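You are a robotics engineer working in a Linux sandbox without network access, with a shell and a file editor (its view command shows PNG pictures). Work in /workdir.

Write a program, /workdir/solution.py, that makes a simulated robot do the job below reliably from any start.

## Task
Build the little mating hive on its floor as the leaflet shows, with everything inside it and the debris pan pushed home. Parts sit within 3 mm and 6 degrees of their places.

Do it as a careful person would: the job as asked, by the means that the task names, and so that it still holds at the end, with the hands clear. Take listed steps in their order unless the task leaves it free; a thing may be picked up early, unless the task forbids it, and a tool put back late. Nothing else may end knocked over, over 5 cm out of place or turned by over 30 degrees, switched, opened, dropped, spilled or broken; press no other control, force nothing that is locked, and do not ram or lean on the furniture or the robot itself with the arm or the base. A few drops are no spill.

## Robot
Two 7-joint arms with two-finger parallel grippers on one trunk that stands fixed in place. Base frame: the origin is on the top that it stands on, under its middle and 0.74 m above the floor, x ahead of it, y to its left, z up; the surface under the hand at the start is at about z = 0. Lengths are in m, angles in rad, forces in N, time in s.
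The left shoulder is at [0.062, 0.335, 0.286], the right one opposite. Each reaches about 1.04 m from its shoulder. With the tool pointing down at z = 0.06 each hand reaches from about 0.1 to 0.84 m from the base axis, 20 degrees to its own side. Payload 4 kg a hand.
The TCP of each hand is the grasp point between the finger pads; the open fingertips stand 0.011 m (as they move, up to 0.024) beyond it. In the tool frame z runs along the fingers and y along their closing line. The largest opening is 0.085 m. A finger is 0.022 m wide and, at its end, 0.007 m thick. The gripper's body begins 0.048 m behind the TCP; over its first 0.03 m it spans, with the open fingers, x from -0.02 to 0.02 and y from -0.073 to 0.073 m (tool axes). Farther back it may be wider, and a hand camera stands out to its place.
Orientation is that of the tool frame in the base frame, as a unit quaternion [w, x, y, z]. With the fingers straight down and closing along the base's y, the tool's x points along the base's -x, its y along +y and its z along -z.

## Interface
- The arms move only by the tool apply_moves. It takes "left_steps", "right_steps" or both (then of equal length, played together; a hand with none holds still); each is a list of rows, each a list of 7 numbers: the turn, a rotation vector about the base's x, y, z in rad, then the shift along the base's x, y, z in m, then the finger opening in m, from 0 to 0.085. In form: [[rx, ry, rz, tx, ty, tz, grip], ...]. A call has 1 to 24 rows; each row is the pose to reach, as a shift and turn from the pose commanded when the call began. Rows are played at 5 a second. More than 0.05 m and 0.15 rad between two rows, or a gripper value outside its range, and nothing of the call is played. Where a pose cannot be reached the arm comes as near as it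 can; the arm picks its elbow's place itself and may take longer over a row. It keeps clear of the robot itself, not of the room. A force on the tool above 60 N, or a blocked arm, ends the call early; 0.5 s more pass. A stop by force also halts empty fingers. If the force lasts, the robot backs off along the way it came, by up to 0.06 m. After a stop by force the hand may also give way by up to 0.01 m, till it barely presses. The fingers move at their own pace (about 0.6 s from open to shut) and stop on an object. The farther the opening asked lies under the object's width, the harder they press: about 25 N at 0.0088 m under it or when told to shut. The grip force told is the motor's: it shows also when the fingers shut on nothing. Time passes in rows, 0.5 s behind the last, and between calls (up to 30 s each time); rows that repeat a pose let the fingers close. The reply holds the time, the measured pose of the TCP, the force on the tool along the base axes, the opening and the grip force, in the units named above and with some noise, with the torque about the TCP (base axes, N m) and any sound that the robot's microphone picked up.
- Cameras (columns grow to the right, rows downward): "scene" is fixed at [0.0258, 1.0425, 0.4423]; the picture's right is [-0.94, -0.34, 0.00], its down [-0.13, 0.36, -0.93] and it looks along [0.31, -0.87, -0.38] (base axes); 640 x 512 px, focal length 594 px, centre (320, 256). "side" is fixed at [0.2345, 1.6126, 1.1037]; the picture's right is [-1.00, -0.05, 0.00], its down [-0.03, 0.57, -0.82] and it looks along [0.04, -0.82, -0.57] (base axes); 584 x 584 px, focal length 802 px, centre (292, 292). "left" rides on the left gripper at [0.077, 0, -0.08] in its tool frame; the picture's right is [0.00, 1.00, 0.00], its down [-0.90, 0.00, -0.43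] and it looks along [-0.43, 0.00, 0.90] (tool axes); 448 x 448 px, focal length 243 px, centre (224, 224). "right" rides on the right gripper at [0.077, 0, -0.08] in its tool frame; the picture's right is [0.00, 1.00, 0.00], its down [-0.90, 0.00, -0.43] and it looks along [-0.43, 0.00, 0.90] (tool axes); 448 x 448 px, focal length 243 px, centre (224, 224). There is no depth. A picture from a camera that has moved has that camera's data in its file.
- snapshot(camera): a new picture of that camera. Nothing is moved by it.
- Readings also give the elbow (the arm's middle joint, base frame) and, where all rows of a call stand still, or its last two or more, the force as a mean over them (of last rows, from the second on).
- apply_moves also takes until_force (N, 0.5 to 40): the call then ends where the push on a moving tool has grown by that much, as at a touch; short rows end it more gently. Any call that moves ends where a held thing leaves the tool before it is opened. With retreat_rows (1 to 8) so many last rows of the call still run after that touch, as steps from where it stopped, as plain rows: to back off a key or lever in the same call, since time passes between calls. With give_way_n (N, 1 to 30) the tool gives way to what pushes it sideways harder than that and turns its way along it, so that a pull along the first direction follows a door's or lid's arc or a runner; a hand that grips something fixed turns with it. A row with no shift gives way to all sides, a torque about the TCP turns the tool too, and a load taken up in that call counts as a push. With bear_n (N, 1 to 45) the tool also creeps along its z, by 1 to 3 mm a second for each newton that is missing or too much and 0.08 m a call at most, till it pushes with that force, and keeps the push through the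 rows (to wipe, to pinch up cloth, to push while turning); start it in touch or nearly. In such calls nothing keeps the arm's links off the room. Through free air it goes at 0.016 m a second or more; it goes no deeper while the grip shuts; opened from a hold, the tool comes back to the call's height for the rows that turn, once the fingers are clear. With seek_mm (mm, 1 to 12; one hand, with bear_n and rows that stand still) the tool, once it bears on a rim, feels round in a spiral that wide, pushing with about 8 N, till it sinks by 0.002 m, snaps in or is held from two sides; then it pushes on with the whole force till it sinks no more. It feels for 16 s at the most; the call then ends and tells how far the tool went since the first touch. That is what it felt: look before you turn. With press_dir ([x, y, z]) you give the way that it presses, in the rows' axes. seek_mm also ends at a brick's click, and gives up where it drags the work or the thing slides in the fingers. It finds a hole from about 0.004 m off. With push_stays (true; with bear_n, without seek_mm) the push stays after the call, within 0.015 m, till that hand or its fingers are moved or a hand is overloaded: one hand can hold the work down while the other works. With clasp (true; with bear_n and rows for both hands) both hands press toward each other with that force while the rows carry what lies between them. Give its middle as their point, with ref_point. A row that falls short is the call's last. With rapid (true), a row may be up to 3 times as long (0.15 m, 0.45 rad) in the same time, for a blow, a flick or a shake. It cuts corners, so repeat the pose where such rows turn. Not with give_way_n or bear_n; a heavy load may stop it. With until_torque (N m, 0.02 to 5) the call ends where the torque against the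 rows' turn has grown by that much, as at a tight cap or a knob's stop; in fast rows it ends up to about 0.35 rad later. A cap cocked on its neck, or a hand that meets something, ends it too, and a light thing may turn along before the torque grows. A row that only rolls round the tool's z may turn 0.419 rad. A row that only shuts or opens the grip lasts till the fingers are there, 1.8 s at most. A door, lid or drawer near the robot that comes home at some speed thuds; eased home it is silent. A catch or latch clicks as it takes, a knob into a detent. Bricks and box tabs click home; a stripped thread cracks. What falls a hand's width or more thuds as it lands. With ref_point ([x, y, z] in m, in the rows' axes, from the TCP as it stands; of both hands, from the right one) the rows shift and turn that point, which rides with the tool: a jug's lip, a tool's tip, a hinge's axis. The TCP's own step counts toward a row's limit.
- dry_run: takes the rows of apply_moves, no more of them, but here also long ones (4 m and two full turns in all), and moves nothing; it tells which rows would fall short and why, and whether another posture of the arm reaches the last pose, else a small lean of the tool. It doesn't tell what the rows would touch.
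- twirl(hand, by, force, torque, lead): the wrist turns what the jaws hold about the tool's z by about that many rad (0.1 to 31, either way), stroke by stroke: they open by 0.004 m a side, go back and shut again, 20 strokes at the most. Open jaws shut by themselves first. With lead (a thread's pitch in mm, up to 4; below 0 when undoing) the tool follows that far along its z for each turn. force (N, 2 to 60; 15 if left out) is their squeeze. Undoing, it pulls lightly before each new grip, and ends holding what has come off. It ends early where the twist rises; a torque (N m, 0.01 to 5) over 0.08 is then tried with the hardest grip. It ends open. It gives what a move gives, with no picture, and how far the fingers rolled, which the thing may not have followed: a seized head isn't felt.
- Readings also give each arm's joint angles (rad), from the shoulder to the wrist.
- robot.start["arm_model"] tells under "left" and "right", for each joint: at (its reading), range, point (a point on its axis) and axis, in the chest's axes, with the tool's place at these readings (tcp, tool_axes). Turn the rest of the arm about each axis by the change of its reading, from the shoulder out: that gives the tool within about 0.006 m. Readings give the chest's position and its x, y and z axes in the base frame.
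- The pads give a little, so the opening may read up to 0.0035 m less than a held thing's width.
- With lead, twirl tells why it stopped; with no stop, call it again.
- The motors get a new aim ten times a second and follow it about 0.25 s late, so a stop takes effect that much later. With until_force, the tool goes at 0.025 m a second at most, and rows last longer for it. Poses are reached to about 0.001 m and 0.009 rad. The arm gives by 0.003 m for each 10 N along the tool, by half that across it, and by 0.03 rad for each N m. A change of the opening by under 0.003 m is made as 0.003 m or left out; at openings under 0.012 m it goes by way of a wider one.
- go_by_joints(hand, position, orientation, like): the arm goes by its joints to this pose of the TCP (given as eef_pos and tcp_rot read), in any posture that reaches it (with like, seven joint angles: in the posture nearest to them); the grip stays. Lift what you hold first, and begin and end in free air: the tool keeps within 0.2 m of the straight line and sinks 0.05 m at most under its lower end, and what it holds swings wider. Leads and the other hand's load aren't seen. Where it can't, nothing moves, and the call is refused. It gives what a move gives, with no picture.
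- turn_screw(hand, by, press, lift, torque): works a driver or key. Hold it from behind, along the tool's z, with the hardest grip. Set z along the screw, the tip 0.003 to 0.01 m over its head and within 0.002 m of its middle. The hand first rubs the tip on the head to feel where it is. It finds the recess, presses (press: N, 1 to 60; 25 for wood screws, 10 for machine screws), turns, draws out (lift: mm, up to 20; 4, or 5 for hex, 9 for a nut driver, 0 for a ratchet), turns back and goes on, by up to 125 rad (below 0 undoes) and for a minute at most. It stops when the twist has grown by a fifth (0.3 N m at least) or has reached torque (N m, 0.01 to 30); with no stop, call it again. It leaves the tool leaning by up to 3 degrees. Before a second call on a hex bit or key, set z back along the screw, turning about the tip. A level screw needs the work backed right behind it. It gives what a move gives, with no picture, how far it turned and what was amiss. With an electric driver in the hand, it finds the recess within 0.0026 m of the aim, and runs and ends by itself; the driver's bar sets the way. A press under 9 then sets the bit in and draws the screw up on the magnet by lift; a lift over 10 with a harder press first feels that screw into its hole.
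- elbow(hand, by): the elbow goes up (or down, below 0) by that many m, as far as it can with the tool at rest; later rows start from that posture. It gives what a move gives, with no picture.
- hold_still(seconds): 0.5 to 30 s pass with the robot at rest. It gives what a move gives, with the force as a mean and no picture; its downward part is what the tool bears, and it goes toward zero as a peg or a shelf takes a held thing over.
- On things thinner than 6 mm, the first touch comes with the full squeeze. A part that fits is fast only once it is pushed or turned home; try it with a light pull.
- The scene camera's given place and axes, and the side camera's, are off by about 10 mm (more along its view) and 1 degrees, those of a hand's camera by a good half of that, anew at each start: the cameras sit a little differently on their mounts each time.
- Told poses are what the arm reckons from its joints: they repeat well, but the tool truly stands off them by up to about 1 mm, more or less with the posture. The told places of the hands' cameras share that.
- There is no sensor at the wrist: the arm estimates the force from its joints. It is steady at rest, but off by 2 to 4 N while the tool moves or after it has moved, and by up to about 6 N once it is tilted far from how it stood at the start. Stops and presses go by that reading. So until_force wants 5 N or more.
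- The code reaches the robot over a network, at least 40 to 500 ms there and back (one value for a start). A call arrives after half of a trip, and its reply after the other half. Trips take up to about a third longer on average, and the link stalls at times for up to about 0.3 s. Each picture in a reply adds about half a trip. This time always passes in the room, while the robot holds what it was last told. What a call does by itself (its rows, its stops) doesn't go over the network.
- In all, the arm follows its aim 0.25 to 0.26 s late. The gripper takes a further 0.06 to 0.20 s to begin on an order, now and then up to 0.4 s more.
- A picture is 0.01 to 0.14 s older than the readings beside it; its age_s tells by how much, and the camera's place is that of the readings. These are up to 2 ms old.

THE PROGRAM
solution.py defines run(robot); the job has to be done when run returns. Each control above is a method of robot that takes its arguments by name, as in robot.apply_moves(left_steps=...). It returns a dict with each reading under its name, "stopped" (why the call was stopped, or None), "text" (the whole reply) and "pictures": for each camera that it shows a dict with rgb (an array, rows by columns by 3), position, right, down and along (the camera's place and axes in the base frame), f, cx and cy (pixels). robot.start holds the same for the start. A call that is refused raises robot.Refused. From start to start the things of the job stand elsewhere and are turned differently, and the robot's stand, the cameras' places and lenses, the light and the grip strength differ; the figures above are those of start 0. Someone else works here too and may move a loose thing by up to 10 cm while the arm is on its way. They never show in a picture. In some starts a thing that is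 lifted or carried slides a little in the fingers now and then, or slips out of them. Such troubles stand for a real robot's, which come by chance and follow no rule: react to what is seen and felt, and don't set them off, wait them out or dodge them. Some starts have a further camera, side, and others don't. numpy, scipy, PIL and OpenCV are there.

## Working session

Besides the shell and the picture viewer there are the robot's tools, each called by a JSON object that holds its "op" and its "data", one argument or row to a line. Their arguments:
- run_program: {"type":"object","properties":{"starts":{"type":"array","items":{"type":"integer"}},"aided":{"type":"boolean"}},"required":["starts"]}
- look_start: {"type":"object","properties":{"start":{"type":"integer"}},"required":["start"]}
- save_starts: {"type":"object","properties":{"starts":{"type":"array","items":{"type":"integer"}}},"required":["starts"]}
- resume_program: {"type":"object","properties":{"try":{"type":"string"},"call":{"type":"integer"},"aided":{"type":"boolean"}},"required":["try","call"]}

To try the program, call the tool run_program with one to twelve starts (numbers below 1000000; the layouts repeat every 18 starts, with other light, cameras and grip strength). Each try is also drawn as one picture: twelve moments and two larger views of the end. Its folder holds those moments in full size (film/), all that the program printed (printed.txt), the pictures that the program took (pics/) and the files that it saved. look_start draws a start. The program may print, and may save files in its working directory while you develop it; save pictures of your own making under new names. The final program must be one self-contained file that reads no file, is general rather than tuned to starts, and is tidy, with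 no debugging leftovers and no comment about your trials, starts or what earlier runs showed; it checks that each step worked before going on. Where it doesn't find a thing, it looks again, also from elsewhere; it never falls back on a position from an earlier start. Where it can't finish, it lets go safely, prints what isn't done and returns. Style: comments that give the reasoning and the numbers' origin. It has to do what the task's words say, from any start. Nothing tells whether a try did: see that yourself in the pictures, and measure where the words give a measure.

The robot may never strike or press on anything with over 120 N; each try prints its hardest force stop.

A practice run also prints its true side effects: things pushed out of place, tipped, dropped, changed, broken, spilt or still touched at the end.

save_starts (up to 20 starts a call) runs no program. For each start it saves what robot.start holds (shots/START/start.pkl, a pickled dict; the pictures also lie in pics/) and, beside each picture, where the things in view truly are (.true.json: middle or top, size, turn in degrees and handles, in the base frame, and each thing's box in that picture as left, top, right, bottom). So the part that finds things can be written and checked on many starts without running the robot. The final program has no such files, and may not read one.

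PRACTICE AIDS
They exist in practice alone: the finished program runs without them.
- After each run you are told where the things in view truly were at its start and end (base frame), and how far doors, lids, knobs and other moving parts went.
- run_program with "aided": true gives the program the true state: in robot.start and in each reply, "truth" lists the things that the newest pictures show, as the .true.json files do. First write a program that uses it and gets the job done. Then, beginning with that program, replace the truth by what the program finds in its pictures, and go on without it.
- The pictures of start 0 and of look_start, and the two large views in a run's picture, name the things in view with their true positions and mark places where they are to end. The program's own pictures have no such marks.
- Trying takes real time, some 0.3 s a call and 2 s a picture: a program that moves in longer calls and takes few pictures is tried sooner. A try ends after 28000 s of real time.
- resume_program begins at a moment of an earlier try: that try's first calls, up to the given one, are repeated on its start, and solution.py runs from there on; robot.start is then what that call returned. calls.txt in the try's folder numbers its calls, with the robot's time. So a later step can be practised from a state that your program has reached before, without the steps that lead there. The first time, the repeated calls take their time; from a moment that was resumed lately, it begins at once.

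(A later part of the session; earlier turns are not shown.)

```bash
cd /workdir; cat runs/011_start1/notes.txt; cat runs/011_start11/notes.txt; wc -l src/*.py dev/*.py; cat dev/mk.sh; cat /tmp/tail.py
```

```text
[0] /workdir/runs/011_start1 True 2 1
[2] Traceback (most recent call last):
  File "solution.py", line 1590, in run
    try: job.survey()
         ~~~~~~~~~~^^
  File "solution.py", line 1473, in survey
    rig.travel(hand, np.r_[posture[:6], 2.4 * np.sign(hand.q[6])])
    ~~~~~~~~~~^^^^^^^^^^^^^^^^^^^^^^^^^^^^^^^^^^^^^^^^^^^^^^^^^^^^
  File "solution.py", line 1219, in travel
    raise Trouble(f"no free route for the {hand.name} arm")
<run_path>.Trouble: no free route for the right arm

[2] is unseen <0.0 0.0 0.0 yaw 0.00 tilt 0.00>
[2] left [0. 0. 0. 0. 0. 0.]
[2] right [0. 0. 0. 0. 0. 0.]
[2] CHECKPOINT survey cpu 2 wall 3
[0] /workdir/runs/011_start11 True 2 1
[2] Traceback (most recent call last):
  File "solution.py", line 1590, in run
    try: job.survey()
         ~~~~~~~~~~^^
  File "solution.py", line 1473, in survey
    rig.travel(hand, np.r_[posture[:6], 2.4 * np.sign(hand.q[6])])
    ~~~~~~~~~~^^^^^^^^^^^^^^^^^^^^^^^^^^^^^^^^^^^^^^^^^^^^^^^^^^^^
  File "solution.py", line 1219, in travel
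    raise Trouble(f"no free route for the {hand.name} arm")
<run_path>.Trouble: no free route for the right arm

[2] is unseen <0.0 0.0 0.0 yaw 0.00 tilt 0.00>
[2] left [0. 0. 0. 0. 0. 0.]
[2] right [0. 0. 0. 0. 0. 0.]
[2] CHECKPOINT survey cpu 2 wall 2
    86 src/a_geometry.py
   115 src/b_arm.py
   248 src/c_shapes.py
   363 src/d_vision.py
   113 src/e_world.py
   185 src/f_planning.py
   185 src/g_robot.py
   141 src/h_transfer.py
   101 src/i_job.py
    44 dev/base.py
    50 dev/exp.py
    49 dev/hook.py
    30 dev/layouts.py
   170 dev/meas.py
    47 dev/models.py
    57 dev/off.py
    13 dev/sheet.py
  1997 total
#!/bin/bash
# usage: mk.sh tail.py  -> solution.py = src + hooks + tail
cd /workdir; cat src/*.py dev/hook.py "$@" > solution.py; python3 -m py_compile solution.py && wc -l solution.py
def run(robot):
    r = begin(robot); job = Job(r)
    NOTE(os.getcwd(), os.path.exists('/workdir/dev'), os.cpu_count(), os.environ.get('OMP_NUM_THREADS'))
    try: job.survey()
    except Exception: NOTE(traceback.format_exc()); print('FAILED')
    for t in job.world.scene: NOTE('is', t.name, t.T)
    for h in job.rig.hands: NOTE(h.name, h.camera.error * 1000)
    checkpoint(job, 'survey')
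```

```bash
cd /workdir; cat src/a_geometry.py src/b_arm.py src/c_shapes.py
```

```text
import collections
import functools
import itertools
import math

import cv2
import numpy as np
from scipy import ndimage
from scipy.sparse.csgraph import dijkstra
from scipy.spatial.transform import Rotation

# ----------------------------------------------------------------------------
# Poses.  A pose is a 4 x 4 matrix; lengths are in metres, angles in radians.
# ----------------------------------------------------------------------------
MM = 0.001
EX, EY, EZ = np.eye(3)
HANDS = ("left", "right")


def unit(v):
    v = np.asarray(v, float)
    return v / np.linalg.norm(v, axis=-1, keepdims=True)


def turn(vector):
    """The rotation matrix of a rotation vector."""
    return cv2.Rodrigues(np.asarray(vector, float))[0]


def turn_of(rotation):
    """The rotation vector of a rotation matrix."""
    return Rotation.from_matrix(rotation[:3, :3]).as_rotvec()


def pose(place=(0, 0, 0), rotation=None):
    out = np.eye(4)
    out[:3, 3] = place
    if rotation is not None:
        out[:3, :3] = rotation
    return out


def flat(x, y, yaw=0.0, z=0.0):
    """The pose of an upright thing."""
    return pose((x, y, z), turn(EZ * yaw))


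def inverse(T):
    return pose(-T[:3, :3].T @ T[:3, 3], T[:3, :3].T)


def carry(T, points):
    """The points of a thing that stands at T."""
    return points @ T[:3, :3].T + T[:3, 3]


def shifted(T, by):
    """T moved along the outer axes."""
    return pose(T[:3, 3] + by, T[:3, :3])


def nudge(step):
    """The small motion [turn, shift] as a pose."""
    return pose(step[3:], turn(step[:3]))


def yaw_of(T):
    return math.atan2(T[1, 0], T[0, 0])


def wrap(angle):
    return (angle + np.pi) % (2 * np.pi) - np.pi


def apart(A, B):
    """The distance and the angle between two poses."""
    cosine = (np.trace(A[:3, :3].T @ B[:3, :3]) - 1) / 2
    return np.linalg.norm(A[:3, 3] - B[:3, 3]), math.acos(min(1.0, max(-1.0, cosine)))


def between(A, B, share):
    """The pose that lies this share of the straight way from A to B."""
    way = turn_of(B[:3, :3] @ A[:3, :3].T)
    return pose(A[:3, 3] + share * (B[:3, 3] - A[:3, 3]), turn(share * way) @ A[:3, :3])


# ----------------------------------------------------------------------------
# The arms.  All functions work on stacks of postures at once.
# ----------------------------------------------------------------------------
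def spins(axis, angles):
    """Rotation matrices about one axis, by Rodrigues' formula."""
    K = np.cross(np.eye(3), axis)
    angles = np.asarray(angles, float)[..., None, None]
    return np.eye(3) + np.sin(angles) * K + (1 - np.cos(angles)) * (K @ K)


def euler_zyz(R, flipped):
    """The angles of Rz Ry Rz = R: the set with the small first turn, or the other."""
    angles = np.stack([np.arctan2(R[:, 1, 2], R[:, 0, 2]), np.arccos(np.clip(R[:, 2, 2], -1, 1)),
                       np.arctan2(R[:, 2, 1], -R[:, 2, 0])], 1)
    other = wrap(angles * [1, -1, 1] + [np.pi, 0, np.pi])
    return np.where(flipped(angles)[:, None], other, angles)


class Arm:
    """The kinematics of one arm, from the model that the robot tells."""

    def __init__(self, start, hand):
        model = start["arm_model"][hand]
        chest = pose(start["chest position"], np.array(start["chest axes"]).T)
        points = carry(chest, np.array(model["point"]))
        axes = unit(np.array(model["axis"]) @ chest[:3, :3].T)
        tool = chest @ pose(model["tcp"], Rotation.from_matrix(np.array(model["tool_axes"]).T).as_matrix())
        # Turn every joint back to zero, where the arm stands straight up.
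        for j in reversed(range(7)):
            R = turn(-model["at"][j] * axes[j])
            back = pose(points[j] - R @ points[j], R)
            points[j + 1:], axes[j + 1:], tool = carry(back, points[j + 1:]), axes[j + 1:] @ R.T, back @ tool
        self.points, self.axes, self.straight = points, axes, tool
        self.signs = np.sign(axes.sum(1))
        self.low, self.high = np.array(model["range"]).T
        self.shoulder = np.array([*points[0, :2], points[1, 2]])
        self.upper, self.fore, self.wrist = np.diff([*points[[1, 3, 5], 2], tool[2, 3]])
        # Column, upper arm, forearm and wrist, each with the link that carries it; the
        # joints between them are thicker.  The flange lies 0.15 m behind the TCP.
        shoulder, elbow, wrist = (np.array([points[j - 1, 0], points[j - 1, 1] / 2 + points[j + 1, 1] / 2, points[j, 2]]) for j in (1, 3, 5))
        limbs = [(0, chain([*points[0, :2], 0.02], shoulder, 0.050)), (0, chain(shoulder, shoulder, 0.062)),
                 (1, chain(shoulder, elbow, 0.051)[1:-1]), (2, chain(elbow, elbow, 0.062)),
                 (3, chain(elbow, wrist, 0.047)[1:-1]), (4, chain(wrist, wrist, 0.052)),
                 (5, chain(wrist, carry(tool, -0.16 * EZ), 0.042)[1:])]
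        self.limbs = np.vstack([balls for _, balls in limbs])
        self.carriers = np.concatenate([[link] * len(balls) for link, balls in limbs])

    def links(self, q):
        """The motions of the seven links from the straight arm, and the tool's pose."""
        q = np.atleast_2d(q)
        out = np.zeros((len(q), 8, 4, 4))
        out[..., 3, 3] = 1
        for j in range(7):
            out[:, j, :3, :3] = R = spins(self.axes[j], q[:, j])
            out[:, j, :3, 3] = self.points[j] - R @ self.points[j]
            if j:
                out[:, j] = out[:, j - 1] @ out[:, j]
        out[:, 7] = out[:, 6] @ self.straight
        return out

    def tool(self, q):
        return self.links(q)[0, 7]

    def balls(self, q, gap, load=np.zeros((0, 4))):
        """For each posture the balls of the arm, then of the hand, then of its load."""
        links = self.links(q)
        hand = np.vstack([HAND_BALLS, finger_balls(gap), load])
        limbs = np.einsum("nbij,bj->nbi", links[:, self.carriers, :3], np.c_[self.limbs[:, :3], np.ones(len(self.limbs))])
        centres = np.concatenate([limbs, hand[:, :3] @ links[:, 7, :3, :3].swapaxes(1, 2) + links[:, 7, None, :3, 3]], 1)
        return np.dstack([centres, np.tile(np.r_[self.limbs[:, 3], hand[:, 3]], (len(links), 1))])

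    def settle(self, q, goals, rounds=6):
        """The postures near q that reach the goals (damped Newton steps), and which do."""
        q = np.array(q, float)
        for step in range(rounds + 1):
            links = self.links(q)
            tools = links[:, 7]
            miss = np.c_[goals[:, :3, 3] - tools[:, :3, 3],
                         0.3 * Rotation.from_matrix(goals[:, :3, :3] @ tools[:, :3, :3].swapaxes(-1, -2)).as_rotvec()]
            size = np.linalg.norm(miss, axis=1)
            if step == rounds or size.max() < 1e-5:
                return q, size < 2e-4
            axes = np.einsum("njab,jb->nja", links[:, :7, :3, :3], self.axes)
            points = np.einsum("njab,jb->nja", links[:, :7, :3, :3], self.points) + links[:, :7, :3, 3]
            J = np.concatenate([np.cross(axes, tools[:, None, :3, 3] - points), 0.3 * axes], 2)
            q += np.clip(J @ np.linalg.solve(J.swapaxes(-1, -2) @ J + 2e-5 * np.eye(6), miss[..., None]), -0.3, 0.3)[..., 0]

    def solve(self, goals, swivel, flip=False):
        """Postures for the goals with the elbow swung sideways from upright by swivel."""
        goals = np.asarray(goals).reshape(-1, 4, 4)
        swivel = np.broadcast_to(swivel, len(goals))[:, None]
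        reach = goals[:, :3, 3] - self.wrist * goals[:, :3, 2] - self.shoulder
        span = np.linalg.norm(reach, axis=1, keepdims=True)
        cosine = (span ** 2 - self.upper ** 2 - self.fore ** 2) / (2 * self.upper * self.fore)
        bend = np.arccos(np.clip(cosine, -0.99, 0.9999))
        lift = np.arctan2(self.fore * np.sin(bend), self.upper + self.fore * np.cos(bend))
        along = reach / span
        side = unit(np.cross(EZ, along) + 1e-9)
        out = np.cos(swivel) * np.cross(along, side) + np.sin(swivel) * side
        upper, hinge = np.cos(lift) * along + np.sin(lift) * out, np.cross(out, along)
        R = np.stack([np.cross(hinge, upper), hinge, upper], 2)
        shoulder = euler_zyz(R, lambda a: abs(a[:, 2]) > np.pi / 2)
        rest = (R @ spins(EY, bend[:, 0])).swapaxes(-1, -2) @ goals[:, :3, :3] @ self.straight[:3, :3].T
        wrist = euler_zyz(rest, lambda a: (abs(a[:, 0]) > np.pi / 2) != flip)
        q = np.c_[shoulder, bend, wrist] * self.signs
        good = (abs(cosine[:, 0]) < 1) & (self.slack(q) > -0.1)
        if good.any():
            q[good], good[good] = self.settle(q[good], goals[good])
        return q, good & (self.slack(q) > 0.02)

    def slack(self, q):
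        """How far the nearest joint is from its stop."""
        return np.minimum(q - self.low, self.high - q).min(-1)



# ----------------------------------------------------------------------------
# Shapes.  Every thing is a few coloured boxes and upright rods, written down
# in millimetres as measured in close pictures; the origin is under its middle.
# ----------------------------------------------------------------------------
WOOD, GREEN, BLUE, YELLOW, RED, ORANGE, CREAM, GREY, BROWN, PAPER, VENEER, PLAIN = range(12)


def box(x, y, z, colour):
    """A box.  A single number for x or y means from minus to plus that much."""
    spans = [(-s, s) if np.isscalar(s) else sorted(s) for s in (x, y, z)]
    return [[*np.transpose(spans).ravel(), colour, 0]]


def rod(x, y, radius, z, colour):
    return [[x - radius, y - radius, z[0], x + radius, y + radius, z[1], colour, 1]]


def mirrored(solids, *axes):
    """The solids with their mirror images along each of the axes."""
    for axis in axes:
        images = np.array(solids, float)
        images[:, [axis, axis + 3]] = -images[:, [axis + 3, axis]]
        solids = solids + images.tolist()
    return solids


def ring(x, y, radius, z):
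    """The outline of a hole."""
    return [(x + radius * math.cos(a), y + radius * math.sin(a), z) for a in np.linspace(0, 2 * np.pi, 17)]


def steps(length, spacing):
    """Evenly spread shares of a length, at most this far apart."""
    count = max(1, math.ceil(length / spacing))
    return (np.arange(count) + 0.5) / count


class Shape:
    """Solids, with points on their edges (to fit) and on their skin (to recognise)."""

    def __init__(self, solids, marks=(), spacing=2.5 * MM):
        solids = np.array(solids, float)
        self.low, self.high = solids[:, :3] * MM, solids[:, 3:6] * MM
        self.colours, self.round = solids[:, 6].astype(int), solids[:, 7] > 0
        self.middles, self.halves = (self.low + self.high) / 2, (self.high - self.low) / 2
        self.least, self.most = self.low.min(0), self.high.max(0)
        self.middle, self.half = (self.least + self.most) / 2, (self.most - self.least) / 2
        self.radius, self.spacing = np.linalg.norm(self.half), spacing
        edges = [self.rims(i, spacing) if self.round[i] else self.ridges(i, spacing) for i in range(len(solids))]
        for line in marks:
            for a, b in itertools.pairwise(np.array(line) * MM):
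                edges.append([[*(a + s * (b - a)), *unit(b - a)] for s in steps(np.linalg.norm(b - a), spacing)])
        self.edges = np.vstack([np.reshape(rows, (-1, 6)) for rows in edges])
        skin = np.vstack([self.faces(i, self.radius / 16) for i in range(len(solids))])
        self.skin = skin[self.distance(skin[:, :3] + 0.1 * MM * skin[:, 3:6]) > 0]

    def balls(self):
        """Eighty small balls spread over the shape, corners first, to stand for it when it is carried."""
        points = np.vstack([self.edges[:, :3], self.skin[:, :3]])
        away, chosen = np.linalg.norm(points - self.middle, axis=1), []
        for _ in range(80):
            chosen.append(points[away.argmax()])
            to_newest = np.linalg.norm(points - chosen[-1], axis=1)
            away = np.minimum(away, to_newest) if chosen[1:] else to_newest
        return np.c_[chosen, np.full(80, away.max() / 4)]

    def ridges(self, i, spacing):
        """Point and direction along a box's edges, but not where they lie flush with a neighbour."""
        found = [np.zeros((0, 6))]
        for axis in np.flatnonzero(self.halves[i] > 1.6 * MM):
            along, across, upward = np.roll(np.eye(3), -axis, 0)
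            sides = [a * across + b * upward for a, b in itertools.product((-1, 1), repeat=2)]
            shares = 2 * steps(2 * self.halves[i, axis], spacing)[:, None] - 1
            for side in sides:
                points = self.middles[i] + self.halves[i] * (side + shares * along)
                filled = sum(self.distance(points + 0.1 * MM * probe) == 0 for probe in sides)
                found.append(np.c_[points, np.tile(along, (len(points), 1))][filled % 2 == 1])
        return np.vstack(found)

    def rims(self, i, spacing):
        radius = self.halves[i, 0]
        around = 2 * np.pi * steps(2 * np.pi * radius, spacing / 2)
        return [[*(self.middles[i, :2] + radius * np.array([c, s])), z, -s, c, 0]
                for z in (self.low[i, 2], self.high[i, 2]) for c, s in zip(np.cos(around), np.sin(around))]

    def faces(self, i, spacing):
        """Point, normal and colour on the faces of a solid."""
        found = []
        for axis, sign in itertools.product(range(3), (-1, 1)):
            shares = [[sign] if k == axis else 2 * steps(2 * self.halves[i, k], spacing) - 1 for k in range(3)]
            points = np.array(list(itertools.product(*shares)))
            normals = np.tile(sign * np.eye(3)[axis], (len(points), 1))
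            if self.round[i]:
                # Squeeze the square onto the circle.
                points[:, :2] *= np.sqrt(1 - points[:, 1::-1] ** 2 / 2)
                normals = normals if axis == 2 else points * [1, 1, 0]
            if np.prod(np.delete(self.halves[i], axis)) > spacing ** 2 / 8:
                found.append(np.c_[self.middles[i] + self.halves[i] * points, normals, np.full(len(points), self.colours[i])])
        return np.vstack(found + [np.zeros((0, 7))])

    def outlines(self, eye):
        """The edges, with the lines where the rods turn away from this eye."""
        found = [self.edges]
        for middle, half in zip(self.middles[self.round], self.halves[self.round]):
            away = np.linalg.norm((eye - middle)[:2])
            if away > 1.5 * half[0]:
                angles = math.atan2(*(eye - middle)[1::-1]) + np.array([-1, 1]) * math.acos(half[0] / away)
                found.append([[*(middle + half * [math.cos(a), math.sin(a), 2 * s - 1]), 0, 0, 1]
                              for a in angles for s in steps(2 * half[2], 1.5 * MM)])
        return np.vstack(found)

    def distance(self, points):
        """How far the points lie outside; zero within."""
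        corner = self.halves[:, 0] * self.round
        x, y, z = (np.maximum(abs(points[:, k, None] - self.middles[:, k]) - self.halves[:, k] + (k < 2) * corner, 0)
                   for k in range(3))
        return np.sqrt((np.maximum(np.sqrt(x * x + y * y) - corner, 0) ** 2 + z * z).min(1))

    def hits(self, eye, rays):
        """At what multiple of each ray from the eye the shape begins (inf for a miss)."""
        out = np.full(len(rays), np.inf)
        pace = 1 / np.where(abs(rays) < 1e-9, 1e-9, rays)
        ends = (self.least - eye) * pace, (self.most - eye) * pace
        near = np.flatnonzero(np.minimum(*ends).max(1).clip(0) < np.maximum(*ends).min(1))
        # The solids are taken a hair smaller, so that none hides its own edges.
        ends = [[(limit[:, k] - eye[k]) * pace[near, k, None] for limit in (self.low + 1e-4, self.high - 1e-4)] for k in range(3)]
        enter = np.maximum.reduce([np.minimum(*pair) for pair in ends])
        leave = np.minimum.reduce([np.maximum(*pair) for pair in ends])
        for i in np.flatnonzero(self.round):
            offset, level = (eye - self.middles[i])[:2], rays[near, :2]
            a, b = (level ** 2).sum(1) + 1e-12, level @ offset
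            root = np.sqrt(np.maximum(b * b - a * (offset @ offset - (self.halves[i, 0] - 2e-4) ** 2), 0))
            enter[:, i], leave[:, i] = np.maximum(enter[:, i], (-b - root) / a), np.minimum(leave[:, i], (root - b) / a)
        out[near] = np.where((enter < leave) & (leave > 0), enter, np.inf).min(1)
        return out


def tray(x, y, height, wall, colour):
    return (box(x, y, (0, wall), colour) + mirrored(box((x - wall, x), y, (wall, height), colour), 0)
            + mirrored(box(x - wall, (y - wall, y), (wall, height), colour), 1))


# The floor: x runs from the entrance to the feeder end, the pan's slot opens toward -y.
DECK, EAVES = 26, 126
POST = (box((89, 107), (49, 67), (DECK, EAVES), WOOD)
        + box((82, 89), (49, 53.4), (DECK, EAVES), WOOD) + box((82, 89), (62.6, 67), (DECK, EAVES), WOOD)
        + box((89, 93.4), (42, 49), (DECK, EAVES), WOOD) + box((102.6, 107), (42, 49), (DECK, EAVES), WOOD))
FLOOR = Shape(
    box(107, 67, (0, 2), WOOD) + mirrored(box((71, 107), 67, (2, 18), WOOD), 0) + box(71, (53, 67), (2, 18), WOOD)
    + box(107, 67, (18, DECK), WOOD) + mirrored(POST, 0, 1)
    + rod(98, 58, 3, (EAVES, 134), PLAIN) + rod(-98, -58, 3, (EAVES, 134), PLAIN)
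    + box((-140, -107), 41.5, (18, DECK), WOOD) + box((-78, 22), 40, (DECK, DECK + 0.3), GREY)
    + box((31, 35), 40, (DECK, 30), WOOD) + box((82, 86), 35, (DECK, 30), WOOD)
    + mirrored(box((40, 76), (46, 50), (DECK, 30), WOOD), 1)
    + box((-122, -118), 32, (DECK, 30), WOOD) + mirrored(box((-118, -104), (27.5, 32), (DECK, 30), WOOD), 1))
PAN = Shape(tray(69.5, 54.5, 11, 1, GREY) + box(12, (-82, -54.5), (0, 3), GREY) + rod(0, -73, 8, (3, 28), RED))
FEEDER = Shape(tray(22.5, 45, 80, 2.5, ORANGE))
CANDY = Shape(box(16, 36, (0, 34), CREAM))
END_WALL = Shape(box(48.5, 4, (0, 100), BLUE))
ENTRANCE_WALL = Shape(box(48.5, 4, (12, 100), YELLOW) + mirrored(box((18, 48.5), 4, (0, 12), YELLOW), 0))
TEETH = (-88.5, -76.2), (-56, -43.3), (-23, -10.2), (10, 19.7), (28.1, 88.5)
SIDE_WALL = Shape(sum((box(tooth, 4, (90, 100), GREEN) for tooth in TEETH), box(88.5, 4, (0, 90), GREEN)))
EXCLUDER = Shape(box(3, 62, (90, 98), GREY) + box(2, 47, (0, 90), PLAIN))
BLOCK = Shape(box(6, 25, (0, 24), RED))
FRAME = Shape(box(9, 62, (77, 85), WOOD) + mirrored(box(6, (40, 46), (0, 77), WOOD), 1)
              + box(6, 40, (0, 5.5), WOOD) + box(1, 40, (5.5, 77), PLAIN))
CROWN = Shape(box(107, 67, (0, 6), WOOD) + box(7, 50, (6, 22), WOOD) + mirrored(box((75, 89), 50, (6, 22), WOOD), 0),
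              [ring(-49.6, 0, 7, 6), ring(98, 58, 4, 6), ring(-98, -58, 4, 6)])
CELL = Shape(rod(0, 0, 10.8, (31, 43), RED) + rod(0, 0, 6, (21, 31), RED) + rod(0, 0, 4.5, (5, 21), PLAIN) + rod(0, 0, 2, (0, 5), PLAIN))
ROOF = Shape(box(114.5, 74.5, (0, 35), GREEN) + box(114.5, 74.5, (35, 37), GREY) + box(30, 7, (37, 57), BROWN))

# What is on the table besides the parts: two racks with pegs, and a stand for the cell.
WALL_RACK = Shape(sum((mirrored(box((22, 38), (y + 5.3, y + 11), (8, 30), BROWN), 0, 1) for y in (-66, -22, 22, 66)),
                      box(94, 85, (0, 8), BROWN)))
FRAME_RACK = Shape(sum((mirrored(box((x + 7, x + 13), (22, 38), (8, 30), BROWN), 0, 1) for x in (-69, -23, 23, 69)),
                       box(88, 60, (0, 8), BROWN)))
CELL_STAND = Shape(rod(0, 0, 19.5, (0, 4), BROWN) + rod(0, 0, 13.3, (4, 35), BROWN), [ring(0, 0, 6, 35)])
# The leaflet is a sheet that leans back by 30 degrees from its lower edge.
LEAFLET = Shape(box((0, 298), 207.5, (-1, 0), PAPER), spacing=8 * MM)
# From its lower edge: the table top, and the leaflet's stand and the two walls behind it.
TABLE = Shape(box((-686, 214), (-700, 680), (-1, 0), VENEER), spacing=8 * MM)
ROOM = Shape(box((80, 190), 130, (0, 120), PLAIN) + box((214, 400), 900, (0, 1500), PLAIN)
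             + box((-900, 400), (-900, -700), (0, 1500), PLAIN), spacing=1.0)
LEAN = pose((0, 0, 8 * MM), turn(-EY * math.radians(59.7)))


class Thing:
    """A shape at a pose, on the table or carried along by another thing or a hand."""

    def __init__(self, name, shape, at, on=None):
        self.name, self.shape, self.at, self.on = name, shape, at, on

    @property
    def T(self):
        return self.at if self.on is None else self.on.T @ self.at

    @T.setter
    def T(self, value):
        self.at = value if self.on is None else inverse(self.on.T) @ value

    def fix_to(self, carrier):
        """From now on the thing goes with the carrier (None: stays where it is)."""
        here, self.on = self.T, carrier
        self.T = here

    def middle(self):
        return carry(self.T, self.shape.middle)

    def pivot(self):
        """The frame in which its small motions are reckoned: in a hand the tool's, else at its middle."""
        if self.on is None:
            return pose(self.middle())
        return pose(self.middle(), self.on.T[:3, :3]) if isinstance(self.on, Thing) else self.on.T


# ----------------------------------------------------------------------------
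# The robot's body as balls (x, y, z, radius), measured in pictures of it.
# ----------------------------------------------------------------------------
def chain(start, end, radius):
    """Balls along a line, close enough to make a smooth rod."""
    count = math.ceil(math.dist(start, end) / (0.8 * radius)) + 1
    return np.c_[np.linspace(start, end, count), np.full(count, radius)]


def fingertip(gap):
    """How far the tips stand beyond the TCP: the fingers swing on links of 57 mm."""
    return math.sqrt((57 * MM) ** 2 - (gap / 2 - 5 * MM) ** 2) - 32 * MM


def finger_balls(gap):
    """Both fingers, in the tool frame: tip, pad, knuckle and the links behind."""
    y, z = gap / 2 / MM, fingertip(gap) / MM
    finger = [(x, y + 3.5, z - 3.5, 3.5) for x in (-8, -2.7, 2.7, 8)]
    finger += [(x, y + 6.3, z - back, 6.3) for x in (-5.5, 5.5) for back in (12, 21, 30)]
    finger += [(x, y + 7, z - 53, 7) for x in (-13, 13)]
    finger += [(0, y + 15, z - 44, 14), (0, y / 2 + 36, z / 2 - 58, 15), (0, 47 + y / 8, -62 - 0.66 * y, 16)]
    return np.vstack([finger, np.array(finger) * [1, -1, 1, 1]]) * MM


# The palm and the gripper's body, the camera on its bracket, and the box opposite.
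HAND_BALLS = MM * np.vstack([
    chain((0, -22, -70), (0, 22, -70), 21), [(0, 0, -108, 41), (0, 0, -135, 41), (-44, 0, -95, 20), (-44, 0, -112, 20)],
    [(81, 0, -100, 22), (55, 0, -115, 18)], chain((52, -30, -157), (52, 30, -157), 22)])
# The camera pole stands between the arms and leans back.
POLE_BALLS = MM * np.vstack([chain((0, 0, 10), (0, 0, 55), 52), chain((-30, 0, 75), (-110, 0, 75), 38),
                             chain((-80, 0, 90), (-380, 0, 900), 28)])
```

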